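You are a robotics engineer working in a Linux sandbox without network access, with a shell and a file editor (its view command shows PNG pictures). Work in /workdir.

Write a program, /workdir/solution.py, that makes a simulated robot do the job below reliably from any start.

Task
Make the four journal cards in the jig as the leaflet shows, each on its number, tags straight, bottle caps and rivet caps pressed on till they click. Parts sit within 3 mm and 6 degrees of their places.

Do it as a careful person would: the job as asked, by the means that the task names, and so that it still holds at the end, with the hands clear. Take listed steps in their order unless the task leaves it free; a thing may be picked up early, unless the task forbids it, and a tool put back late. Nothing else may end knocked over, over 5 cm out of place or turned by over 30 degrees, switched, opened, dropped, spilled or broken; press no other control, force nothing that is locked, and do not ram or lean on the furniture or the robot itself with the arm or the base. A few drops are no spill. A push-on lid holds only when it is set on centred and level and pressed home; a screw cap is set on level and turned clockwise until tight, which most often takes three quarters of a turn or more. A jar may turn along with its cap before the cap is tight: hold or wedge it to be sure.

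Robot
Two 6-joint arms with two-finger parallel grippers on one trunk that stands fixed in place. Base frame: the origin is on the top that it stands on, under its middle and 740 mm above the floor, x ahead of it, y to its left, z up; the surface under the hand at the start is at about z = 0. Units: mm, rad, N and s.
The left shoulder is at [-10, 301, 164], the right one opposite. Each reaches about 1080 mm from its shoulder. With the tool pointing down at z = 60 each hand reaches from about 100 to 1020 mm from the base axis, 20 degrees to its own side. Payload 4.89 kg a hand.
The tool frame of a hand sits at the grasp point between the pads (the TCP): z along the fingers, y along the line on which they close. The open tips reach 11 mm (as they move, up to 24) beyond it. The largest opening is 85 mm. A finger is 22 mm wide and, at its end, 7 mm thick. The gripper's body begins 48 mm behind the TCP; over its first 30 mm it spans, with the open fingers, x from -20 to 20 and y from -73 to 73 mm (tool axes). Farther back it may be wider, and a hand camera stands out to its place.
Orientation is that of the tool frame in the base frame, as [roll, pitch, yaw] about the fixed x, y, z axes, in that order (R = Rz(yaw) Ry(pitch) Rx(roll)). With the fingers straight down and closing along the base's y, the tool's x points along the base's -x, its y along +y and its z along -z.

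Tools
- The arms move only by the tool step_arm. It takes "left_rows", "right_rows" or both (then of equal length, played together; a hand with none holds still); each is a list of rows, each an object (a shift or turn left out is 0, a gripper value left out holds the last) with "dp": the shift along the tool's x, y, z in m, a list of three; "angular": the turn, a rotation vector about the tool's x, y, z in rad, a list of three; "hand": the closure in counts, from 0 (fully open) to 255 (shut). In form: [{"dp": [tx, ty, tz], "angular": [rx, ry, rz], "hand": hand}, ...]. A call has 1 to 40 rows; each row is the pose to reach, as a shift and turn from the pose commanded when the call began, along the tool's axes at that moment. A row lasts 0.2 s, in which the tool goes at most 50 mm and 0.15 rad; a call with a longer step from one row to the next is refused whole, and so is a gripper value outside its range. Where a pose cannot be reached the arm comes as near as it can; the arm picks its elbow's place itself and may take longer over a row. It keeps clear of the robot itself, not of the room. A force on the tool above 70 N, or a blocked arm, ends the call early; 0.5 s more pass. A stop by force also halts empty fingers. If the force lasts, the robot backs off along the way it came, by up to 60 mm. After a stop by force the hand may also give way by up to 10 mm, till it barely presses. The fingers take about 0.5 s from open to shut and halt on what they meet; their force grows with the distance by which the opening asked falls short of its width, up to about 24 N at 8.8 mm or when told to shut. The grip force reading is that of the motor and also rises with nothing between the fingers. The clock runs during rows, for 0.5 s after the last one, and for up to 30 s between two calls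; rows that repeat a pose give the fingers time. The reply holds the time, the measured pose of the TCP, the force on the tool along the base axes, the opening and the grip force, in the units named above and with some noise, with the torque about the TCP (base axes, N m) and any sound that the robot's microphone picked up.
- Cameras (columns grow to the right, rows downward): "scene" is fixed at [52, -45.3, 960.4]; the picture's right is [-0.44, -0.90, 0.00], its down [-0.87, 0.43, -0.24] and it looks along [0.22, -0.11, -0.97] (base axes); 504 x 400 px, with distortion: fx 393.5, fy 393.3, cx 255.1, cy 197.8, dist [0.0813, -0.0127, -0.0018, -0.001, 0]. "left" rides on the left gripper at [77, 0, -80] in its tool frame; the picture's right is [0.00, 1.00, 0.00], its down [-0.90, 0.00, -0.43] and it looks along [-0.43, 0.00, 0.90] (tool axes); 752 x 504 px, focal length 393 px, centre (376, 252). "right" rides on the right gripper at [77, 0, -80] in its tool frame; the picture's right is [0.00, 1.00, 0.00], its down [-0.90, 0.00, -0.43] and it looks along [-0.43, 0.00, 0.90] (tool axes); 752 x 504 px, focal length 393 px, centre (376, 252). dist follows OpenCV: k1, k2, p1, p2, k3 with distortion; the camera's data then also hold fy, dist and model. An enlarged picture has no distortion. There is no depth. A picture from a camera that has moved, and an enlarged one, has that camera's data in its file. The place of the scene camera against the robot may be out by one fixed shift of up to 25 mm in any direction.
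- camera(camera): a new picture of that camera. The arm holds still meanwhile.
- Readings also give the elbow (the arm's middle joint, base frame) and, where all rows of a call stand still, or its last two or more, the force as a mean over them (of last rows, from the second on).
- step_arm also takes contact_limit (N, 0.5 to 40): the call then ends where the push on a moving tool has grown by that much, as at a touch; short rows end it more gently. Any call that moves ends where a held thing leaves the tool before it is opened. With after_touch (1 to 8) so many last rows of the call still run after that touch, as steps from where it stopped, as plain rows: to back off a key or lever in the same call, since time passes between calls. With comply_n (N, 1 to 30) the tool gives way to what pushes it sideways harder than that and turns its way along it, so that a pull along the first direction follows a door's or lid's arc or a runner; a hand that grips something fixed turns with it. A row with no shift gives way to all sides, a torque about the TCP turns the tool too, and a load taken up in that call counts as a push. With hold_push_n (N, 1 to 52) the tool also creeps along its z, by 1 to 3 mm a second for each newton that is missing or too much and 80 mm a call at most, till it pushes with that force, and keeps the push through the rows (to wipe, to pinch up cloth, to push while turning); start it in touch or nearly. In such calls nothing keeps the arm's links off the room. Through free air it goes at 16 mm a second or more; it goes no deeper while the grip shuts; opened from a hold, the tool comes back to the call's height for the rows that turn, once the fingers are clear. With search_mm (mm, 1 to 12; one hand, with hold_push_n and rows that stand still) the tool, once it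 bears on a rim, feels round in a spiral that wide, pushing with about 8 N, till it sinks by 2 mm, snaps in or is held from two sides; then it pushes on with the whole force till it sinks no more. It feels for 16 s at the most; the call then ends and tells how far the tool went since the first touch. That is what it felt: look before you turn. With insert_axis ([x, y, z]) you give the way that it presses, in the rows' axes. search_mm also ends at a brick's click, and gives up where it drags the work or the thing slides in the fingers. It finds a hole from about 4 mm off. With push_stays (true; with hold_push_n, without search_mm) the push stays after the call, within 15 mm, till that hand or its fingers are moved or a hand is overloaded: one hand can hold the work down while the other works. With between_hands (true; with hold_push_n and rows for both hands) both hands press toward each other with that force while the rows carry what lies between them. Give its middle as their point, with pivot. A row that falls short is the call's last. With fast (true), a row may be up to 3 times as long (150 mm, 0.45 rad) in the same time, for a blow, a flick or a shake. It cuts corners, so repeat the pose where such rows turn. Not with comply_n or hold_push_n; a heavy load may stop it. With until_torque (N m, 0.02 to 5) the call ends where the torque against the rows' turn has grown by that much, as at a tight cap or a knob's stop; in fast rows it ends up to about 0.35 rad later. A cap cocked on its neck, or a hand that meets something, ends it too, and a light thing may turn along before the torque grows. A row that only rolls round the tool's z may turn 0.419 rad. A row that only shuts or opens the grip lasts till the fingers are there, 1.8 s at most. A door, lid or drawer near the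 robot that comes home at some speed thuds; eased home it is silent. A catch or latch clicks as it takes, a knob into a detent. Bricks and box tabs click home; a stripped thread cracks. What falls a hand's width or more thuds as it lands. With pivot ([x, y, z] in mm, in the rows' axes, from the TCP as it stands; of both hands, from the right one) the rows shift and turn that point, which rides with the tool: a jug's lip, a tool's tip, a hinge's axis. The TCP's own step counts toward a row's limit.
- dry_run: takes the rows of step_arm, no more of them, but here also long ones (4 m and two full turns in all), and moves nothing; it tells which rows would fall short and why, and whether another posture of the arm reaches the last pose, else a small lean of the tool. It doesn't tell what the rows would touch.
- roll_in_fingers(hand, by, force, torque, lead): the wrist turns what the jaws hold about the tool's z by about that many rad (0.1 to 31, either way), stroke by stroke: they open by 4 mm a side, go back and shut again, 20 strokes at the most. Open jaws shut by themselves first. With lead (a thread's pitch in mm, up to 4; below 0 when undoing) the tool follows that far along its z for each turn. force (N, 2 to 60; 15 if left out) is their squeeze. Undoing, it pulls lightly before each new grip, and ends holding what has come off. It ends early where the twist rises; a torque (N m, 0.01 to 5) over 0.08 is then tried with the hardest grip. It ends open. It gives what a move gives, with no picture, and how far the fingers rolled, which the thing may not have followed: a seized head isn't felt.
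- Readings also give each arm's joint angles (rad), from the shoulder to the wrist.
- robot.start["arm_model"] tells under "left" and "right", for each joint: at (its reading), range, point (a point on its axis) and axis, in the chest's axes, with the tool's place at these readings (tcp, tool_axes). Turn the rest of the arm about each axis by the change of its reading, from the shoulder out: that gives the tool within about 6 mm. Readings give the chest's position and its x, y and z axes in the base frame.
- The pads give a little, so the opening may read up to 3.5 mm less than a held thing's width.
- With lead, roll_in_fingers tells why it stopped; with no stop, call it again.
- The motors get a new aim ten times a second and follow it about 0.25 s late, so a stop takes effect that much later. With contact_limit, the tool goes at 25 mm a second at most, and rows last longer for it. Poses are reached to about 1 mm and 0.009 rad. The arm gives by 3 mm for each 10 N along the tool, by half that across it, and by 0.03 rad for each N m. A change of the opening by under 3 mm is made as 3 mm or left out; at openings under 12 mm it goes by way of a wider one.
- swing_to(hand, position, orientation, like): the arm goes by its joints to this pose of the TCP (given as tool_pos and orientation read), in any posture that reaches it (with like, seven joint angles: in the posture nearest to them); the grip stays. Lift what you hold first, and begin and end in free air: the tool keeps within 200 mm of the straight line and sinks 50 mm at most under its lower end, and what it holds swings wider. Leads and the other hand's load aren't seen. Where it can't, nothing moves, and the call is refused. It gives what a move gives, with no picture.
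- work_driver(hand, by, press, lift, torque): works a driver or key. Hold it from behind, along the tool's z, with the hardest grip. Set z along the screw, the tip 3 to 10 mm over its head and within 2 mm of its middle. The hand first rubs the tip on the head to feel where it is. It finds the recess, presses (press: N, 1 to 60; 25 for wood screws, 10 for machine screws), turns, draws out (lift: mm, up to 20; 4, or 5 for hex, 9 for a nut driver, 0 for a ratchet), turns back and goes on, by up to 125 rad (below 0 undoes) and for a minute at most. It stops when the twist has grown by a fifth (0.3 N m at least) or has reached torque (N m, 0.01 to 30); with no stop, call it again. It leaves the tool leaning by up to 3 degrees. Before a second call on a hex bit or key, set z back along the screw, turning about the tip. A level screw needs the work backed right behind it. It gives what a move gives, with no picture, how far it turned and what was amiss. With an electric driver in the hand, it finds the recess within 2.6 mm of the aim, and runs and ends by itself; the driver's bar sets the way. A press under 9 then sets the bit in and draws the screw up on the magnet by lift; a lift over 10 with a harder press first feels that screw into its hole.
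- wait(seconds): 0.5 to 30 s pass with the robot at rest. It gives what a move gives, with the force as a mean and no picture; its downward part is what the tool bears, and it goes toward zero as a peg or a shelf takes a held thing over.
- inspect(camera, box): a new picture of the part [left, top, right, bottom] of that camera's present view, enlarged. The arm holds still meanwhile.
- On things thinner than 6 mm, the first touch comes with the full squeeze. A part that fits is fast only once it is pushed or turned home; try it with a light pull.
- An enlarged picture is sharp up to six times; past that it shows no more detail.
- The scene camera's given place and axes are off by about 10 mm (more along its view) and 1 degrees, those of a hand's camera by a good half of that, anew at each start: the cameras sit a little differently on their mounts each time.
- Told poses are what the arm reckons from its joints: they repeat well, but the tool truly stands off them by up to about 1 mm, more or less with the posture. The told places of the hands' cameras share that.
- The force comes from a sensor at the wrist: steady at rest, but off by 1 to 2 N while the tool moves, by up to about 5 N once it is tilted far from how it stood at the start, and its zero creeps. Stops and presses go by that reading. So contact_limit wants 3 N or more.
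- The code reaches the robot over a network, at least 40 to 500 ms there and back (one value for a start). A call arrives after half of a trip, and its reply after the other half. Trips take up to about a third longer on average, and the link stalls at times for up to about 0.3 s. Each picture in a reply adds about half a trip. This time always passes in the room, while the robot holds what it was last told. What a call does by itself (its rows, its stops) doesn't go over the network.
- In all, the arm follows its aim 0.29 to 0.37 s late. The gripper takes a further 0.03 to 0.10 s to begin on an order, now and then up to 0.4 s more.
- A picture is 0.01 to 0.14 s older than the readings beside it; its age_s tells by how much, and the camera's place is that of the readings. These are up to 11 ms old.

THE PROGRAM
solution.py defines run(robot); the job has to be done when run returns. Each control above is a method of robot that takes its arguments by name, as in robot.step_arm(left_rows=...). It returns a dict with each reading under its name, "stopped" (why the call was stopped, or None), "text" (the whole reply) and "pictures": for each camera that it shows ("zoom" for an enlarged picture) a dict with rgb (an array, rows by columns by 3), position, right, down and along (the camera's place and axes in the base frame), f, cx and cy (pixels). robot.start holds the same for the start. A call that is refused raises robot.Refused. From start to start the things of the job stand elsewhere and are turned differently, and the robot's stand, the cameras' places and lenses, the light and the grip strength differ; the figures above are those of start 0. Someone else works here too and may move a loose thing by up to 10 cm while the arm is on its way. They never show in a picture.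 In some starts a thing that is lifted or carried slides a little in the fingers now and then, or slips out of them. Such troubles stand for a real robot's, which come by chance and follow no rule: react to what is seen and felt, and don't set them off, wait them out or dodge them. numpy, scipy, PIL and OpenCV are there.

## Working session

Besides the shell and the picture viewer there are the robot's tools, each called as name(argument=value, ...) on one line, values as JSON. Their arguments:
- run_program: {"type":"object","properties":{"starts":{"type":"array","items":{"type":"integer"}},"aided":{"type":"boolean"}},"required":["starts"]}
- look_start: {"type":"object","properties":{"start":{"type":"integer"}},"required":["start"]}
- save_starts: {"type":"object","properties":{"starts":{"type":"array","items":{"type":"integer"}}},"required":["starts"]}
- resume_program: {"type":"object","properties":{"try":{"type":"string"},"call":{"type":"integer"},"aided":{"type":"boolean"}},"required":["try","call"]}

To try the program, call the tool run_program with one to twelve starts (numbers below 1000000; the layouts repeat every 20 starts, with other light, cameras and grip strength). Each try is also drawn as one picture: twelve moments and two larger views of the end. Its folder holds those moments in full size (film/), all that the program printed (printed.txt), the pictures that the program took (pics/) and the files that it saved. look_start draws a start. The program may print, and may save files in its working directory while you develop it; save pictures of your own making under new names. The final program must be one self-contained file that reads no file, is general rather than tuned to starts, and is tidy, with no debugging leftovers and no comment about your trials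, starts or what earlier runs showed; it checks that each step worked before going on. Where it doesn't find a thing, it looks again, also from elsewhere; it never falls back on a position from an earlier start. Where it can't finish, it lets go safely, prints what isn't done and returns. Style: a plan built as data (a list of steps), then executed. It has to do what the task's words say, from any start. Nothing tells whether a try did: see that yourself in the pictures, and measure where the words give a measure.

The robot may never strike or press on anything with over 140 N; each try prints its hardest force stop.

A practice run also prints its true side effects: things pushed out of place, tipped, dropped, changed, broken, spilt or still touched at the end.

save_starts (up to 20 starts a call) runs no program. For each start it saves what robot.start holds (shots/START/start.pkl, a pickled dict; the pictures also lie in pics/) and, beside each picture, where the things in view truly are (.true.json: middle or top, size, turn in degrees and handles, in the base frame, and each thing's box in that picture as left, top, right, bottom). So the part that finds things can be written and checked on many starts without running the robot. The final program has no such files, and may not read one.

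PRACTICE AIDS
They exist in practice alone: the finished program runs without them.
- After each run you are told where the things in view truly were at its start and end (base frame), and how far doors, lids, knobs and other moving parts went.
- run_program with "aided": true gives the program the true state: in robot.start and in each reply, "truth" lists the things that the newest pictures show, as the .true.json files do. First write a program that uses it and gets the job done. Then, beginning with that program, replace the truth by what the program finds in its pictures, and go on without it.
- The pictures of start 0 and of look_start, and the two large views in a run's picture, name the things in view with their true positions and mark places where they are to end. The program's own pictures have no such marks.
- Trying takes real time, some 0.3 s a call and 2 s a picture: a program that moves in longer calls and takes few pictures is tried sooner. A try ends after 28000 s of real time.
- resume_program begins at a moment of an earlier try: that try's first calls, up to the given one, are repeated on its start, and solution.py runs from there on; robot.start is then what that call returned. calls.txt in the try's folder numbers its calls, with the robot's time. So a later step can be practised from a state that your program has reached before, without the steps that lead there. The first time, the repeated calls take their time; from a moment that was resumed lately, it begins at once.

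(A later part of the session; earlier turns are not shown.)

```bash
cd /workdir && cat src/e_shot.py src/f_hand.py src/g_hold.py
```

```text
# ---------------------------------------------------------------- pictures

class Shot:
    """A picture of a hand camera, with what stood in front of that camera."""

    def __init__(self, picture, hand, blockers, load=()):
        self.rgb = np.asarray(picture['rgb'], np.float32)
        self.tone = cv2.GaussianBlur(np.sqrt(self.rgb + 4), (0, 0), 0.7)
        axes = np.array([picture[name] for name in ('right', 'down', 'along')], float).T
        self.told = Pose(np.array(picture['position'], float), Rotation.from_matrix(axes).as_matrix())
        self.focal = picture['f']
        self.middle = np.array([picture['cx'], picture['cy']]) - 0.5
        self.hand, self.blockers, self.load = hand, blockers, load
        self.noise = np.median(np.linalg.norm(self.tone[:, 2:] - self.tone[:, :-2], axis=2)) / 2

    @property
    def pose(self):
        return self.told @ self.hand.correction

    def project(self, points):
        local = self.pose.inverse() @ points
        return self.middle + self.focal * local[..., :2] / np.maximum(local[..., 2:], 1)

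    def pixel_size(self, point):
        return (self.pose.inverse() @ point)[..., 2] / self.focal

    def shows(self, points, blockers=()):
        """Which points lie in the picture with nothing known in front of them."""
        pixels = self.project(points)
        free = ((pixels > 2) & (pixels < np.array(self.rgb.shape[1::-1]) - 3)).all(axis=-1)
        for solid in [*self.blockers, *blockers]:
            into = solid.pose.inverse()
            eye = into @ self.pose.p
            rays = into @ points - eye + 1e-9
            half = np.array(solid.size) / 2
            low, high = (half * [-1, -1, 0] - eye) / rays, (half * [1, 1, 2] - eye) / rays
            enters, leaves = np.minimum(low, high).max(axis=-1), np.maximum(low, high).min(axis=-1)
            free &= (enters > leaves) | (enters > 1) | (leaves < 0)
        return free

    @staticmethod
    def read(image, pixels):
        pixels = pixels.astype(np.float32)
        flat = pixels.reshape(len(pixels), -1, 2)
        values = cv2.remap(image, flat[..., 0], flat[..., 1], cv2.INTER_LINEAR, borderMode=cv2.BORDER_REPLICATE)
        return values.reshape(*pixels.shape[:-1], 3)

    def colours(self, points):
        return self.read(self.rgb, self.project(points))

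    def patch(self, plane, half, cell):
        """The picture laid on a plane (rows along its x, columns along its y), and where that holds."""
        x, y = (np.arange(-round(h / cell), round(h / cell) + 1) * cell for h in half)
        points = plane @ np.stack(np.meshgrid(x, y, [0.0], indexing='ij'), axis=-1)[:, :, 0]
        blur = 0.4 * cell / max(self.pixel_size(plane.p), 1e-3)
        image = cv2.GaussianBlur(self.rgb, (0, 0), min(blur, 8)) if blur > 0.6 else self.rgb
        free = self.shows(points[::3, ::3]).astype(np.uint8)
        free = cv2.erode(cv2.resize(free, (len(y), len(x)), interpolation=cv2.INTER_NEAREST), np.ones((5, 5)))
        return self.read(image, self.project(points)), free > 0

    def grain(self, plane, half, cell):
        """Directions of the edges on a plane, as complex numbers with twice their angle."""
        image, free = self.patch(plane, half, cell)
        tone = cv2.GaussianBlur(np.sqrt(image + 4), (0, 0), 0.7)
        slope = np.gradient(tone, axis=0) + 1j * np.gradient(tone, axis=1)
        power = (np.abs(slope) ** 2).sum(axis=2)
        floor = 6 * np.median(power[free]) + 0.002 if free.any() else 1
        return ndimage.gaussian_filter((slope ** 2).sum(axis=2) / (power + floor) * free, 0.6), free

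    def outline(self, kind, pose):
        """The edges of a thing that face this camera, in the thing's frame."""
        rays = kind.rims[..., :3] - pose.inverse() @ self.pose.p
        outermost = np.argmax((rays * kind.rims[..., 3:]).sum(axis=2) / np.abs(rays[..., 2]), axis=0)
        rim = kind.rims[outermost, np.arange(len(outermost))]
        return np.vstack([kind.marks, rim[rim[:, 2] < kind.height] if len(kind.marks) else rim])

    def trace(self, thing, reach, blockers=()):
        """Find a thing's edges near where its pose puts them.

        Gives the points and the way across the edge at each (square to the line of sight),
        both in the thing's frame, how far along that way the edge shows, and how clearly.
        """
        edges = self.outline(thing.kind, thing.pose)
        blockers = blockers if thing is self.hand.load else [*blockers, *self.load]
        edges = edges[self.shows(thing.pose @ edges[:, :3], blockers)]
        if len(edges) < 3:
            return np.empty((0, 3)), np.empty((0, 3)), np.empty(0), np.empty(0)
        seen = self.pose.inverse() @ thing.pose
        places, along = seen @ edges[:, :3], np.cross(UP, edges[:, 3:]) @ seen.R.T
        across = np.cross(along, places)
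        across /= np.linalg.norm(across, axis=1, keepdims=True)
        pixel = places[:, 2].mean() / self.focal
        blur = max(0.7 * pixel, reach / 8, 0.06)
        steps = np.arange(-round(2 * reach / blur) - 5, round(2 * reach / blur) + 6) * blur / 2
        points = (places[:, None, None] + steps[:, None, None] * across[:, None, None]
                  + np.linspace(-0.4, 0.4, 5)[:, None] * along[:, None, None])
        profile = self.read(self.tone, self.middle + self.focal * points[..., :2] / points[..., 2:]).mean(axis=2)
        rise = np.linalg.norm(ndimage.gaussian_filter1d(profile, 2, axis=1, order=1, mode='nearest'), axis=2)
        peaks = (rise >= np.roll(rise, 1, axis=1)) & (rise >= np.roll(rise, -1, axis=1))
        merit = np.sqrt(rise) * peaks * np.exp(-(steps / reach) ** 2)
        best, row = 1 + np.argmax(merit[:, 1:-1], axis=1), np.arange(len(edges))
        before, at, after = rise[row, best - 1], rise[row, best], rise[row, best + 1]
        shift = np.clip(0.5 * (before - after) / (before - 2 * at + after - 1e-9), -1, 1)
        contrast = 5 * at * peaks[row, best]
        clarity = contrast ** 2 / (contrast ** 2 + (0.15 + 2 * self.noise) ** 2)
        return edges[:, :3], across @ seen.R, steps[best] + shift * blur / 2, clarity


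def seek(shot, kind, centre, reach, cell, yaws=None, count=1):
    """The likeliest poses, with their scores, of a thing standing near centre and at its height."""
    if yaws is None:
        yaws = np.linspace(0, kind.period, 1 + int(kind.period * kind.radius / cell / 2.5), endpoint=False)
    plane = Pose(centre + kind.height * UP)
    edges = kind.marks
    if not len(edges):
        edges, eye = shot.outline(kind, Pose(centre)).copy(), shot.pose.p - centre
        edges[:, :3] = eye + (edges[:, :3] - eye) * ((kind.height - eye[2]) / (edges[:, 2:3] - eye[2]))
    size = int(np.linalg.norm(edges[:, :2], axis=1).max() / cell) + 2
    grain, _ = shot.grain(plane, np.broadcast_to(reach, 2) + size * cell, cell)
    grain = np.dstack([grain.real, grain.imag]).astype(np.float32)
    scores = []
    for yaw in yaws:
        cells = np.round(edges[:, :3] @ turn(yaw).T / cell).astype(int) + size
        doubled = 2 * (np.arctan2(edges[:, 4], edges[:, 3]) + yaw)
        template = np.zeros((2 * size + 1, 2 * size + 1, 2), np.float32)
        np.add.at(template, (cells[:, 0], cells[:, 1]), np.stack([np.cos(doubled), np.sin(doubled)], axis=1))
        scores.append(cv2.matchTemplate(grain, template, cv2.TM_CCORR) / len(edges))
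    score = np.max(scores, axis=0)
    peaks = np.argwhere(score == ndimage.maximum_filter(score, int(min(kind.size[:2]) / cell / 2) * 2 + 1))
    peaks = sorted(map(tuple, peaks), key=lambda peak: -score[peak])[:count]
    return [(Pose(centre + at_height((peak - (np.array(score.shape) - 1) / 2) * cell, 0),
                  turn(yaws[np.argmax([s[peak] for s in scores])])), score[peak]) for peak in peaks]


LEVEL = (5, 5, 0, 0, 0, 0.2)
UPRIGHT = (5, 5, 8, 0, 0, 0.2)
LOOSE = (5, 5, 8, 0.15, 0.15, 0.2)


def nudge(twist):
    return Pose(twist[:3], rot(twist[3:]))


def fit(thing, shots, slack, reach=2.0, blockers=()):
    """Move a thing till its edges lie on those in the shots; gives the share of them that was found.

    slack is how far the thing may be out, along and about its own axes.
    """
    stiffness, moved = (np.array(slack) + 1e-6) ** -2, np.zeros(6)
    finest = max(0.4, *(shot.pixel_size(thing.top) for shot in shots))
    for span in [*np.geomspace(max(reach, 2 * finest), finest, 5), finest]:
        rows, gaps, weights, shares = [], [], [], []
        for shot in shots:
            points, across, gap, clarity = shot.trace(thing, span, blockers)
            rows.append(np.hstack([across, np.cross(points, across)]))
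            gaps.append(gap)
            weights.append(clarity * 20 / (20 + len(gap)))
            shares.append(np.sum(clarity * (np.abs(gap) < 0.7 * span)) / max(len(gap), 24))
        rows, gaps, weights = np.vstack(rows), np.concatenate(gaps), np.concatenate(weights)
        step = np.zeros(6)
        for width in span * np.array([1, 0.6, 0.45, 0.4]):
            trust = weights / (1 + ((gaps - rows @ step) / width) ** 2) ** 2 / (0.3 * span) ** 2
            step = np.linalg.solve(rows.T * trust @ rows + np.diag(stiffness),
                                   rows.T @ (trust * gaps) - moved * stiffness)
        moved += step
        thing.pose = thing.pose @ nudge(step)
    return min(shares)


def read_digit(shot, plane, half):
    """The digit printed round a plane's origin, and how well it matches."""
    x, y = np.meshgrid((np.arange(32) - 15.5) / 16 * half[0], (23.5 - np.arange(48)) / 24 * half[1])
    matches = []
    for dx, dy in itertools.product((-0.7, 0, 0.7), repeat=2):
        light = shot.colours(plane @ np.dstack([x + dx, y + dy, 0 * x])).max(axis=2)
        ink = -np.minimum(light, np.percentile(light, 60)).reshape(12, 4, 8, 4).mean(axis=(1, 3)).ravel()
        ink = (ink - ink.mean()) / (ink.std() + 1)
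        for digit, drawing in DIGITS.items():
            model = np.array(['.+#'.index(c) for c in drawing.replace(' ', '')])
            matches.append((np.mean(ink * (model - model.mean())) / model.std(), digit))
    return max(matches)[::-1]


def read_number(shot, thing, place, half):
    """Label a thing by its digit and turn its frame so that the digit is upright; gives the match."""
    readings = [(read_digit(shot, pose @ Pose.flat(*place, thing.kind.height), half), pose)
                for pose in (thing.pose, thing.pose @ Pose.flat(0, 0, 0, np.pi))]
    (thing.label, match), thing.pose = max(
        readings, key=lambda reading: reading[0][1] + 0.1 * np.cos(reading[1].yaw + np.pi / 2))
    return match


def find_jig(shot):
    """The rough pose of the blue plate in a wide picture, or None."""
    plane, half, cell = Pose.flat(400, 0, PLATE.height), np.array([400, 900]), 3
    image, free = shot.patch(plane, half, cell)
    blue = ndimage.binary_closing(free & (image[..., 2] > 1.3 * image[..., 0] + 10))
    labels, count = ndimage.label(blue)
    for label in 1 + np.argsort(-np.bincount(labels.ravel())[1:])[:3]:
        middle, size, angle = cv2.minAreaRect(np.argwhere(labels == label).astype(np.float32))
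        if np.allclose(sorted(size, reverse=True), np.divide(PLATE.size[:2], cell), rtol=0.13):
            yaw = angle * DEG + (size[0] < size[1]) * np.pi / 2
            place = (np.array(middle) - (np.array(blue.shape) - 1) / 2) * cell
            return plane @ Pose.flat(*place, 0, wrap(yaw + np.pi / 2, np.pi) - np.pi / 2)
    return None


def find_border(shot, guess, reach, length, ends):
    """Where the wood of the table meets something paler, near a guess whose x points at that thing.

    With ends, wood is to show again past both ends of the border. Gives its pose and contrast.
    """
    cell, band = 2, 5
    template = np.ones((2 * band, round(length / cell) + 6 * band * ends), np.float32)
    template[band:, 3 * band * ends:template.shape[1] - 3 * band * ends] = -1
    half = np.add(reach, np.multiply(template.shape, cell / 2))
    best = (0, guess)
    for turns in (np.arange(-12, 13, 2), np.arange(-1.5, 2, 0.5)):
        for plane in [Pose(guess.p, best[1].R @ turn(angle * DEG)) for angle in turns]:
            image, free = shot.patch(plane, half, cell)
            wood = (image[..., 0] - image[..., 2]) / (image[..., 0] + image[..., 2] + 10)
            wood = (np.clip(wood - (np.percentile(wood[free], 85) - 0.2), -0.15, 0.15) * free if free.any() else 0 * wood)
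            score = cv2.matchTemplate(wood.astype(np.float32), template, cv2.TM_CCORR) / template.size / 0.15
            peak = np.unravel_index(score.argmax(), score.shape)
            if score[peak] > best[0]:
                best = (score[peak], plane @ Pose.flat(*(peak - (np.array(score.shape) - 1) / 2) * cell, 0))
    return best[::-1]


def align_camera(hand, shots, jig):
    """Find how a camera sits on its mount, and where the pockets are, from shots taken all round them.

    Gives the root mean square of what is left over.
    """
    sightings = []
    for shot in shots:
        yaws = jig.pose.yaw + np.arange(-5, 6) * DEG
        seen = Thing(POCKETS, seek(shot, POCKETS, jig.pose.p, 24, 1.5, yaws)[0][0])
        if fit(seen, [shot], LOOSE, 3) > 0.4:
            points = POCKETS.marks[::4, :3]
            points = points[shot.shows(seen.pose @ points)]
            sightings.append((shot.told, points, shot.pose.inverse() @ (seen.pose @ points)))
    if len(sightings) < 4:
        return np.inf

    def unpack(x):
        return nudge(x[:6]), jig.pose @ Pose.flat(x[6], x[7], 0, x[8])

    def misses(x):
        correction, pose = unpack(x)
        result = [0.2 * x[:6] / [10, 10, 10, 0.01, 0.01, 0.01]]
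        for told, points, local in sightings:
            model = (told @ correction).inverse() @ (pose @ points)
            result.append((model[:, :2] * local[:, 2:] / model[:, 2:] - local[:, :2]).ravel())
        return np.concatenate(result)

    solution = optimize.least_squares(misses, np.zeros(9), x_scale='jac', loss='soft_l1', f_scale=0.3)
    hand.correction, jig.pose = unpack(solution.x)
    return np.sqrt(np.mean(solution.fun ** 2))


def tint(shot, thing, radius, x=0.0, z=None):
    """The colours, white balanced, on a circle on top of a thing."""
    points = ring(radius, thing.kind.height if z is None else z, x, 24)[:, :3]
    return shot.colours(thing.pose @ points) / shot.hand.white + 0.01


def recognise(shot, thing):
    """Whether a thing has the looks of its kind; cards and daisies get their label."""
    if thing.kind is CARD:
        return read_number(shot, thing, *CARD_DIGIT) > 0.6
    if thing.kind is DAISY:
        colour = np.median(tint(shot, thing, 9), axis=0)
        thing.label = min(DAISY_COLOURS, key=lambda name: np.linalg.norm(colour / colour[0] - DAISY_COLOURS[name]))
        thing.pose = thing.pose @ Pose.flat(0, 0, 0, wrap(thing.pose.yaw, DAISY.period) - thing.pose.yaw - np.pi / 2)
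        return True
    if thing.kind is CAP:
        disc, skirt = (np.median(tint(shot, thing, radius), axis=0) for radius in (4, 9.5))
        return disc[2] < 0.5 * disc[0] and skirt[2] > 1.2 * skirt[0]
< truncated lines 282-291 >
...hat a shot shows near centre and at about its height, the clearest first."""
    found, cell = [], 1.5 if kind is CARD else 1.0
    for pose, score in seek(shot, kind, centre, reach, cell, count=8):
        if score > 0.28:
            thing = Thing(kind, seek(shot, kind, pose.p, 4, 0.7 * cell, [pose.yaw])[0][0])
            if fit(thing, [shot], LEVEL, 2) > 0.45 and recognise(shot, thing):
                found.append(thing)
    return found


# ---------------------------------------------------------------- a hand

MARGINS = {'arm': 8, 'wrist': 8, 'body': 3, 'fingers': 0}


def vantage(axes, point, distance, ahead, aside=0.0):
    """The tool pose whose camera sees a point from that far, at those angles to the tool's z."""
    ray = np.array([-np.tan(ahead), np.tan(aside), 1])
    return Pose(point - axes @ (distance * ray / np.linalg.norm(ray) + CAMERA_MOUNT.p), axes)


def line(start, end, step):
    distance, angle = start.apart(end)
    count = 1 + int(max(distance / step, angle / 0.1))
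    return [start.toward(end, k / count) for k in range(1, count + 1)]


class Hand:
    """One arm with its gripper and camera."""

    def __init__(self, robot, side):
        self.robot, self.side = robot, side
        self.arm = Linkage(robot.start['arm_model'][side], robot.start['chest position'])
        self.lens = robot.start['pictures'][side]
        self.home = Pose(self.arm.base + [140, -np.sign(self.arm.base[1]) * WRIST_SIDE, 396], pointing(0))
        self.correction, self.aligned = Pose(np.zeros(3)), False
        self.white = np.ones(3)
        self.load, self.hold = None, None
        self.heard = ''
        self.take_readings(robot.start)
        self.aim, self.trail = self.pose, []

    def take_readings(self, reply):
        self.pose = Pose(np.array(reply[f'{self.side}_tool_pos'], float),
                         Rotation.from_euler('xyz', reply[f'{self.side}_orientation']).as_matrix())
        self.angles = np.delete(np.array(reply[f'{self.side}_joint angles'], float), 2)
        self.force = np.array(reply[f'{self.side}_force'], float)
        self.gap = reply[f'{self.side}_finger_gap']
        self.heard += str(reply.get('heard', ''))

    # ---- moving

    def play(self, poses, gap=None, **limits):
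        """Run through poses, one row each; tells why the robot stopped early, if it did."""
        for first in range(0, len(poses), 40):
            path = [self.aim] + poses[first:first + 40]
            steps = [self.aim.inverse() @ pose for pose in path[1:]]
            rows = [{'dp': (step.p / 1000).tolist(), 'angular': rotvec(step.R).tolist()} for step in steps]
            if gap is not None:
                rows[0]['hand'] = int(np.clip(round(255 * (1 - gap / OPEN)), 0, 255))
            try:
                reply = self.robot.step_arm(**{f'{self.side}_rows': rows}, **limits)
            except self.robot.Refused as refusal:
                raise Trouble(f'a move was refused: {refusal}') from refusal
            self.take_readings(reply)
            self.aim = path[-1]
            if reply['stopped']:
                passed = [pose for one, two in zip(path, path[1:]) for pose in [one] + line(one, two, 0.3)]
                self.aim = min(passed, key=lambda pose: np.dot(pose.apart(self.pose), [1, 100]))
                return reply['stopped']
        return None

    def follow(self, poses, gap=None):
        """Run through poses in free air and make sure that the hand got there."""
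        stop = self.play(poses + poses[-1:], gap)
        distance, angle = self.pose.apart(poses[-1])
        self.check_grip()
        if stop or distance > 1.6 or angle > 0.012:
            self.aim = self.pose
            if stop or distance > 15 or angle > 0.06:
                raise Trouble(f'the {self.side} arm did not get to its pose ({stop or "out of reach"})')
            self.play(line(self.aim, poses[-1], 20) + poses[-1:])

    def settle(self, target, tolerance=0.45):
        """Go straight to a pose and correct the aim till the hand is there."""
        self.follow(line(self.aim, target, 15))
        for _ in range(4):
            error = target.p - self.pose.p
            if np.hypot(error[0], error[1]) <= tolerance:
                return
            self.aim = self.aim.shifted(-0.7 * error)
            self.play([target, target])

    def feel(self, target, limit):
        """Creep straight to a pose; tells whether something was touched on the way."""
        stop = self.play(line(self.aim, target, 1.5), contact_limit=limit)
        self.check_grip()
        if not stop and self.pose.apart(target)[0] > limit / 2 + 1:
            self.aim = self.pose
            raise Trouble(f'the {self.side} arm does not reach down there')
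        return bool(stop)

    def rise(self):
        """Draw the fingers straight back till they clear all the parts."""
        if self.aim.p[2] < HOVER - 3:
            start = self.aim.shifted(9 * UP)
            self.follow(line(self.aim, start, 5) + line(start, hovering(start), 14))

    def grip(self, gap):
        self.play([self.aim] * 3, gap)

    @property
    def carried(self):
        """The pose of the part in the fingers."""
        return self.pose @ self.hold.tool.inverse()

    def check_grip(self):
        if self.load and self.gap < self.hold.width - 3:
            raise Dropped(f'the {self.load} is not in the fingers')

    # ---- planning

    def clearance(self, poses, gap, obstacles):
        """The least room, in each pose, round the fingers and round the rest of the arm."""
        result = np.full((2, len(poses)), -np.inf)
        angles = np.array([self.arm.joints(pose) for pose in poses])
        within = self.arm.slack(angles) > 0.05
        if not within.any():
            return result
        balls = self.arm.balls(angles[within], gap)
        room = {}
        for name, margin in MARGINS.items():
            centres, radii = balls[name]
            distance = obstacles.distance(centres.reshape(-1, 3)).reshape(len(centres), -1)
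            room[name] = (distance - radii).min(axis=1) - margin
        for one, two in itertools.product(('body', 'fingers'), ('column', 'arm')):
            between = np.linalg.norm(balls[one][0][:, :, None] - balls[two][0][:, None], axis=3)
            room[one, two] = (between - balls[one][1][:, None] - balls[two][1]).min(axis=(1, 2)) - 30
        result[:, within] = room.pop('fingers'), np.min(list(room.values()), axis=0)
        return result

    def effort(self, pose):
        """How far the joints have to turn to a pose."""
        return np.abs(self.arm.joints(pose) - self.angles).max()

    def bulk(self, pose, margin=0.0):
        """Centres and radii of balls over the whole arm with the tool in a pose."""
        balls = self.arm.balls(self.arm.joints(pose), self.gap).values()
        return np.vstack([centres[0] for centres, _ in balls]), np.concatenate([radii for _, radii in balls]) + margin

    def leg(self, start, end, level):
        """Poses from one to another as the joints would go or, if level, swinging evenly round the base."""
        ends = np.array([self.arm.joints(start), self.arm.joints(end)])
        one, two = start.p - self.arm.base, end.p - self.arm.base
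        sweep = wrap(np.arctan2(two[1], two[0]) - np.arctan2(one[1], one[0]))
        two = turn(-sweep) @ two
        count = 1 + int(np.abs(ends[1] - ends[0]).max() / 0.12)
        while True:
            shares = np.arange(1, count + 1) / count
            poses = self.arm.poses(ends[0] + shares[:, None] * (ends[1] - ends[0]))
            if level:
                poses = [Pose(self.arm.base + turn(t * sweep) @ (one + t * (two - one)), pose.R)
                         for t, pose in zip(shares, poses)]
            steps = np.max([a.apart(b) for a, b in zip([start] + poses, poses)], axis=0)
            excess = np.max(steps / [28 if self.load else 42, 0.13])
            if excess <= 1:
                return poses
            count = 1 + int(count * excess)

    def route(self, goal, gap, obstacles):
        """Poses that lead to a goal clear of everything, by way of other stops if need be; or None."""
        stops = [self.aim, goal, self.home]
        for pose in stops[:2]:
            inward = at_height(self.arm.base - pose.p, 0)
            ways = -pose.R[:, 2], UP, inward / np.linalg.norm(inward), [1, 0, 0], [0, -np.sign(pose.p[1]), 0]
            stops += [pose.shifted(np.multiply(way, length)) for way in ways for length in (70, 180)]
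            stops += [Pose(np.array([350, 0.8 * pose.p[1] + y, z]), pointing(other.yaw + np.pi))
                      for other in stops[:2] for y in (0, 0.3 * self.arm.base[1]) for z in (130, 320)]
        stops += self.trail
        room = self.clearance(stops, gap, obstacles).min(axis=0)
        needed = min(8, *(room[:2] - 1))
        if not np.isfinite(needed):
            return None
        stops = [stop for stop, free in zip(stops, room >= needed) if free]
        angles = np.array([self.arm.joints(stop) for stop in stops])
        lengths, legs = 1 + cdist(angles, angles), {}
        while True:
            before = dijkstra(lengths, indices=1, return_predecessors=True)[1]
            poses, at = [], 0
            if before[at] < 0:
                return None
            while at != 1:
                hop = at, before[at]
                if hop not in legs:
                    tries = (self.leg(stops[hop[0]], stops[hop[1]], level) for level in (True, False))
                    legs[hop] = next((leg for leg in tries if self.clearance(leg, gap, obstacles).min() >= needed), None)
                if not legs[hop]:
                    lengths[hop] = lengths[hop[::-1]] = np.inf
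                    break
                poses, at = poses + poses[-1:] + legs[hop], hop[1]
            else:
                return poses

    # ---- looking

    def hidden(self, pose, points, solids):
        """The share of the points that the arm or these solids hide from the camera."""
        shares = np.linspace(0.03, 0.6, 12)[:, None, None]
        rays = (points + shares * (pose @ CAMERA_MOUNT.p - points)).reshape(-1, 3)
        return (Obstacles(solids, self.bulk(pose)).distance(rays).reshape(len(shares), -1) < 0).any(axis=0).mean()

    def blockers(self, pose):
        """The parts of the gripper that are in front of the camera."""
        tip, half = tip_reach(self.gap), self.gap / 2
        boxes = [block((-21, -76, tip - 110), (21, 76, tip - 62))]
        for side in (-1, 1):
            for inner, outer, width, back, front in ((0, 14, 13, 40, -2), (-1, 24, 15, 52, 30), (-1, 45, 19, 64, 46)):
                low, high = sorted((side * (half + inner), side * (half + outer)))
                boxes.append(block((-width, low, tip - back), (width, high, tip - front)))
        return [Solid(pose @ box.pose, box.size) for box in boxes]

    def shoot(self, points=None):
        """A picture enlarged to take in these points, or the whole view."""
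        size = np.array(self.lens['rgb'].shape[1::-1], float)
        middle, half = size / 2, size / 2
        if points is not None:
            local = (self.pose @ CAMERA_MOUNT @ self.correction).inverse() @ points
            pixels = self.lens['f'] * local[:, :2] / np.maximum(local[:, 2:], 1) + [self.lens['cx'], self.lens['cy']]
            low, high = np.clip(pixels.min(axis=0), 0, size), np.clip(pixels.max(axis=0), 0, size)
            half = size / 2 * np.clip(((high - low) / size).max(), 1 / 6, 1)
            middle = np.clip((low + high) / 2, half, size - half)
        box = [int(round(v)) for v in (*(middle - half), *(middle + half))]
        picture = self.robot.inspect(camera=self.side, box=box)['pictures']['zoom']
        load = [Solid(self.carried.shifted(-2 * UP), np.add(self.load.kind.size, 4))] if self.load else []
        return Shot(picture, self, self.blockers(self.pose), load)


# ---------------------------------------------------------------- ways to hold a part

@dataclass
class Handling:
    """How a kind of part is held and fitted; heights count from its foot."""
    width: float            # between the pads
    play: float             # by how much more they open
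    headings: range         # of the hand against the part, in degrees
    leans: tuple            # of the hand to either side, in degrees
    depths: tuple           # how low the fingertips go, and how high the pads' end may lie at the part; the best first
    lying: float            # the foot's height where the part is laid out
    stand: tuple            # the size of what it lies on there
    lead: float             # how far above its seat it first meets the posts or guides
    engaged: float          # how far above its seat it is safe to let go
    loose: float = 0.0      # how far above its seat it rests till it is pressed on
    middle: float = 0.0     # where along its x it is held


FLAT = (0.3, 1.1)
HANDLING = {
    CARD: Handling(56, 12, range(0, 360, 180), (5, 10), ((-3.5, -1), FLAT), 17, (72, 42), 5, 3.5),
    DAISY: Handling(36.9, 10, range(15, 360, 30), (4, 8, 14), ((-2.6, -1), FLAT), 17, (16, 16), 8, 5.5),
    CAP: Handling(29, 10, range(0, 360, 15), (4, 8, 14, 22), ((-2.4, -0.6), FLAT), 15, (16, 16), 5, 4.2, 1.3),
    TAG: Handling(18, 10, range(0, 360, 180), (4, 8, 14), ((-3, -1.4), FLAT), 17, (26, 8), 8, 5.5, middle=-6),
    RIVET: Handling(13, 9, range(0, 360, 15), (6, 12, 22, 32, 42), ((0.6, 3.6),), 4, (), 5, 4.2, 1.9)}


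@dataclass(eq=False)
class Hold:
    tool: Pose              # in the part's frame
    width: float
    heading: float
    family: tuple           # holds of a family differ only in their heading
    cost: float


def holds_of(kind):
    way, holds = HANDLING[kind], []
    leans = [0, *way.leans, *-np.array(way.leans)]
    for heading, lean, (rank, (lowest, highest)) in itertools.product(way.headings, leans, enumerate(way.depths)):
        side, axes, slope = np.sign(lean) or 1, pointing(0, lean * DEG), np.tan(abs(lean) * DEG)
        inset = min(PAD_WIDTH / 2 * np.cos(lean * DEG), (highest - lowest) / max(slope, 1e-6))
        if inset > 3:
            corner = np.array([-side * inset, 0, lowest + (highest - lowest - inset * slope) / 3 * (lowest < 0)])
            tool = Pose(corner - axes @ [side * PAD_WIDTH / 2, 0, tip_reach(way.width)], axes)
            holds.append(Hold(Pose.flat(way.middle, 0, 0, heading * DEG) @ tool, way.width, heading * DEG,
                              (lean, lowest), abs(lean) / 5 + 4 * rank))
    return holds


HOLDS = {kind: holds_of(kind) for kind in HANDLING}
HOVER = 82.0


def hovering(tool):
    """The pose, straight back from this one, in which the fingers clear all the parts."""
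    return tool.shifted(tool.R[:, 2] * min(0, tool.p[2] - HOVER) / -tool.R[2, 2])


def tips_below(tool, width, level):
    """How far the fingertips reach below a level."""
    return level - (tool @ [[side * PAD_WIDTH / 2, 0, tip_reach(width)] for side in (-1, 1)])[:, 2].min()
```

```bash
cd /workdir && cat src/h_cell.py
```

```text
# ---------------------------------------------------------------- the workplace

TABLE = block((-400, -2000, -200), (1500, 2000, 0))
MAST = block((-50, -50, 0), (50, 50, 1200))
WORK = block((-400, -2000, -200), (1500, 2000, 46))
CLUTTER_HEIGHT = 125.0
TILE = np.array([105.0, 130.0])
SIDE_STEPS = [(-62, 0, -25), (-35, 60, -25), (-35, -60, -25), (0, 70, -20), (0, -70, -20), (40, 0, -30), (0, 0, -110)]
CALIBRATION_VIEWS = [(120, 300, 20), (60, 220, -20), (0, 300, 20), (0, 300, -20),      # heading, distance, aside
                     (-60, 220, 20), (-120, 300, -20), (-180, 220, 0)]


def corners(centre, half):
    return centre + np.array(list(itertools.product(*((-h, h) for h in np.broadcast_to(half, 2)), (0, 15))))


def frame(thing, pose=None):
    """Points that take in a thing with some room round it."""
    return (pose or thing.pose) @ corners(0, np.array(thing.kind.size[:2]) / 2 + 12)


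class Cell:
    """The two hands and what is known of the things round them."""

    def __init__(self, robot):
        self.hands = [Hand(robot, 'right'), Hand(robot, 'left')]
        self.active = self.hands[0]
        self.tall = [MAST, block((150, -2000, 0), (1500, 2000, CLUTTER_HEIGHT))]
        self.low = [TABLE]
        self.pockets = {}
        self.loose = []
        self.placed = {}
        self.tiles = []
        self.viewpoints = []
        self.phantoms = []

    # ---- getting about

    def solids(self, without=None):
        things = [*self.pockets.values(), *self.loose, *self.placed.values()]
        return self.low + [solid for thing in things if thing is not without for solid in solids_of(thing)]

    def near(self, point, reach, without=None):
        return [solid for solid in self.solids(without)
                if np.hypot(*(solid.pose.p - point)[:2]) < reach + np.hypot(*solid.size[:2]) / 2]

    def cover(self, thing):
        """The solids that may hide a thing's edges."""
        return [solid for solid in self.near(thing.pose.p, thing.kind.radius + 15, thing)
                if solid.pose.p[2] + solid.size[2] > thing.pose.p[2] + 2.5]

    def obstacles(self, hand, solids=(WORK,), parked=True, margin=15):
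        """What a hand has to avoid: the tall things, the other arm and these solids."""
        other, = (one for one in self.hands if one is not hand)
        return Obstacles([*self.tall, *solids], other.bulk(other.home if parked else other.pose, margin))

    def fly(self, hand, goal, gap=None):
        hand.rise()
        route = hand.route(goal, hand.gap if gap is None else gap, self.obstacles(hand, parked=False))
        if route is None:
            raise Trouble(f'the {hand.side} arm has no free way')
        hand.trail = [hand.aim] + route[2::4]
        hand.follow(route, gap)

    def park(self, hand):
        if hand.aim.apart(hand.home)[0] > 5:
            self.fly(hand, hand.home)

    def travel(self, hand, goal, gap=None):
        if hand is not self.active:
            self.park(self.active)
            self.active = hand
        self.fly(hand, goal, gap)

    def vantages(self, hand, point, distance, wanted_aside=0):
        """Free poses from which a hand's camera faces a point, each with its cost and heading."""
        options = [(abs(lean + 8) / 20 + abs(aside - wanted_aside) / 15, heading,
                    vantage(pointing(heading * DEG, lean * DEG), point, distance, 17 * DEG, aside * DEG))
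                   for heading in range(0, 360, 30) for lean in (0, -15, 15, 30) for aside in (0, -20, 20)]
        room = hand.clearance([pose for *_, pose in options], OPEN, self.obstacles(hand, margin=50)).min(axis=0)
        return [(cost + max(0, 50 - free) / 25, *rest) for (cost, *rest), free in zip(options, room) if free > 12]

    def look(self, point, half, distance):
        """A shot of the surroundings of a point, from a place that has not been used for it yet."""
        used = [eye for target, eye in self.viewpoints if np.linalg.norm(target - point) < 30]
        samples = np.vstack([corners(point, half * share)[::2] for share in (0.2, 0.6)])
        options = []
        for hand in self.hands:
            for cost, heading, pose in self.vantages(hand, point, distance) if hand.aligned else ():
                repeats = sum(np.linalg.norm(pose @ CAMERA_MOUNT.p - eye) < distance / 4 for eye in used)
                cost += 6 * hand.hidden(pose, samples, self.tall) + 2 * repeats + 0.5 * (heading % 180 != 0)
                options.append((cost + 0.2 * hand.effort(pose) + (hand is not self.active), hand, pose))
        if not options:
            raise Trouble('there is no free view')
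        _, hand, pose = min(options, key=lambda option: option[0])
        self.viewpoints.append((point, pose @ CAMERA_MOUNT.p))
        self.travel(hand, pose, OPEN)
        shot = hand.shoot(corners(point, half))
        shot.blockers += self.tall
        return shot

    # ---- the first survey

    def survey(self):
        for hand in self.hands:
            hand.follow([hand.aim])
            self.park(hand)
        overview, jig = self.overview()
        self.find_walls(overview, jig)
        for hand in self.hands:
            self.align(hand, jig, overview)
        if not self.pockets:
            raise Trouble('the pockets of the jig cannot be made out')
        self.scan()
        self.find_boards(overview)

    def overview(self):
        for hand, heading in itertools.product(self.hands, (0, 25, -25)):
            self.travel(hand, Pose(hand.home.p + [70, 0, 0], pointing(heading * DEG)), OPEN)
            shot = hand.shoot()
            pose = find_jig(shot)
            if pose is not None:
                return shot, Thing(POCKETS, pose)
        raise Trouble('the jig is nowhere to be seen')

    def find_walls(self, shot, jig):
        """Set out the side wall, the leaning leaflet with the wall behind it, and the clutter on the left."""
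        x, y, _ = jig.pose.p
        wall, _ = find_border(shot, Pose.flat(400, y - 420, 0, -np.pi / 2), (220, 0), 500, False)
        side = Solid(wall @ Pose.flat(200, 0, 0), (400, 3000, 1500))
        shot.blockers.append(side)
        edge, _ = find_border(shot, Pose.flat(x + 200, y, 0), (100, 150), LEAFLET_WIDTH, True)
        shot.blockers.pop()
        slope = Pose(np.zeros(3), rot([0, -LEAFLET_SLOPE, 0]))
        leaflet = Solid(edge @ slope @ Pose.flat(LEAFLET_LENGTH / 2, 0, -10), (LEAFLET_LENGTH, LEAFLET_WIDTH + 10, 10))
        back = edge.p[0] + LEAFLET_LENGTH * np.cos(LEAFLET_SLOPE)
        self.tall = [MAST, side, leaflet, block((back, -2000, 0), (1500, 2000, 1500)),
                     block((150, y + 400, 0), (back, 2000, CLUTTER_HEIGHT)),
                     block((edge.p[0] - 40, y + 330, 0), (back, 2000, 280))]
        xs = np.arange(x - 165, back - TILE[0] / 2, 2 * TILE[0])
        ys = np.linspace(wall.p[1] + TILE[1] - 10, y + 400 - TILE[1], 1 + int((y + 400 - wall.p[1]) / TILE[1] / 2))
        self.tiles = [np.array([min(u, edge.p[0] - 50) if abs(v - edge.p[1]) < 200 else u, v, 0])
                      for k, v in enumerate(ys) for u in xs[::(-1) ** k]]

    def align(self, hand, jig, overview):
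        """Calibrate a hand's camera on the empty jig; the first hand also reads the pockets' numbers."""
        shots, seen = [], Thing(POCKETS, jig.pose)
        for first in (0, 30):
            for heading, distance, aside in CALIBRATION_VIEWS:
                options = [(cost + abs(wrap(other - heading - first, 360)) / 20, pose)
                           for cost, other, pose in self.vantages(hand, jig.top, distance, aside)]
                with suppress(Trouble, ValueError):
                    self.travel(hand, min(options, key=lambda option: option[0])[1], OPEN)
                    shots.append(hand.shoot(corners(jig.top, (70, 95))))
            hand.aligned = min(align_camera(hand, shots, seen) for _ in range(3)) < 0.35
            if hand.aligned:
                break
        if not hand.aligned:
            return
        pockets = [Thing(POCKET, seen.pose @ Pose.flat(*place, 0)) for place in POCKET_PLACES]
        hand.white = np.median([tint(shot, pocket, 16)[::6] for shot in shots for pocket in pockets], axis=(0, 1))
        if not self.pockets:
            jig.pose = seen.pose
            for pocket in pockets:
                read_number(max(shots, key=lambda shot: read_number(shot, pocket, *POCKET_DIGIT)), pocket, *POCKET_DIGIT)
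                self.pockets[pocket.label] = pocket
            self.low += solids_of(Thing(PLATE, jig.pose.shifted(-PLATE.height * UP)))
        if hand is overview.hand:
            self.find_walls(overview, jig)

    def scan(self):
        """Look over the whole table for the parts as they are laid out."""
        for tile in self.tiles:
            try:
                shot = self.look(tile, TILE + 50, 430)
            except Trouble:
                continue
            for kind, way in HANDLING.items():
                for part in spot(shot, kind, at_height(tile, way.lying), TILE + 5):
                    if self.note(part) and way.stand:
                        self.low.append(Solid(Pose(at_height(part.pose.p, 0), part.pose.R),
                                              (*way.stand, way.lying), kind.round))

    def find_boards(self, shot):
        for board, kinds in ((REST, (CARD, TAG)), (BOARD, (DAISY, CAP))):
            parts = [part for part in self.loose if part.kind in kinds]
            if parts:
                centre = at_height(np.mean([part.pose.p for part in parts], axis=0), 0)
                thing = Thing(board, seek(shot, board, centre, 50, 2.5, np.arange(-104, -75) * DEG)[0][0])
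                fit(thing, [shot], LEVEL, 4)
                self.low += solids_of(thing)
                for part in parts:
                    part.pose = part.pose if part.kind.period else Pose(part.pose.p, thing.pose.R)

    # ---- keeping track of the parts

    def note(self, part):
        """Add a part to the loose ones unless it is known already."""
        for other in [*self.loose, *self.placed.values()]:
            apart = np.hypot(*(other.pose.p - part.pose.p)[:2])
            if other.kind is part.kind and apart < 0.8 * part.kind.size[1]:
                return False
        self.loose = [other for other in self.loose if part.label is None or str(other) != str(part)] + [part]
        return True

    def search(self, kind, label, origin):
        """Look for a missing part: first round the place where it was last, then all over the table."""
        origin = at_height(origin, 0)
        tiles = sorted(self.tiles, key=lambda tile: np.linalg.norm(tile - origin))
        views = [(origin, 50, 230), (origin, 115, 380)] + [(tile, TILE + 5, 430) for tile in tiles]
        for thorough, (point, reach, distance) in itertools.product((False, True), views):
            try:
                shot = self.look(point, reach + kind.radius, distance)
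            except Trouble:
                continue
            for part in (part for z in (2, 12, 22) for part in spot(shot, kind, at_height(point, z), reach)):
                doubtful = any(np.hypot(*(part.pose.p - place)[:2]) < 8 for place in self.phantoms)
                if part.label == label and (thorough or not doubtful) and self.note(part):
                    return part
        raise Missing(f'a {kind.name} cannot be found')

    def view_twice(self, hand, thing, tool, gap=None):
        """Two shots of a thing: from off to one side of a tool pose, and then hovering over it."""
        hover = hovering(tool)
        sides = [hovering(hover @ Pose(np.array(offset, float))) for offset in SIDE_STEPS]
        room = hand.clearance(sides, gap or hand.gap, self.obstacles(hand)).min(axis=0)
        shots = []
        for pose in sides[np.argmax(np.minimum(room, 8))], hover:
            self.travel(hand, pose, gap)
            shots.append(hand.shoot(np.vstack([frame(thing), frame(hand.load, hand.carried)])
                                    if hand.load and pose is hover else frame(thing)))
        return shots

    def locate(self, part, shots):
        """Fit a part to two shots, at whatever height and tilt it lies; tells whether it is there."""
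        start, kind, best = part.pose, part.kind, (0, part.pose)
        yaws = None if kind.period else [start.yaw]
        for z in (start.p[2], 0, 9, 17, 24, 4.5, 13, 30):
            level = seek(shots[0], kind, at_height(start.p, z), 14, 1.2 if kind is CARD else 0.6, yaws)[0][0]
            for slack in UPRIGHT, LOOSE:
                part.pose = level
                share = fit(part, shots, slack, 2.5, self.cover(part)) - 0.08 * (slack is LOOSE)
                if share > best[0] and recognise(shots[0], part):
                    best = share, part.pose
            if best[0] > 0.65:
                break
        share, part.pose = best
        tops = [solid.pose.p[2] + solid.size[2] for solid in self.near(part.pose.p, 2, part)]
        level = min(tops, key=lambda top: abs(top - part.pose.p[2]))
        if abs(level - part.pose.p[2]) < 2.2 and part.pose.R[2, 2] > np.cos(4 * DEG):
            part.pose = Pose.flat(*part.pose.p[:2], level, part.pose.yaw)
            fit(part, shots, LEVEL, 1.5, self.cover(part))
        return share > 0.45
```

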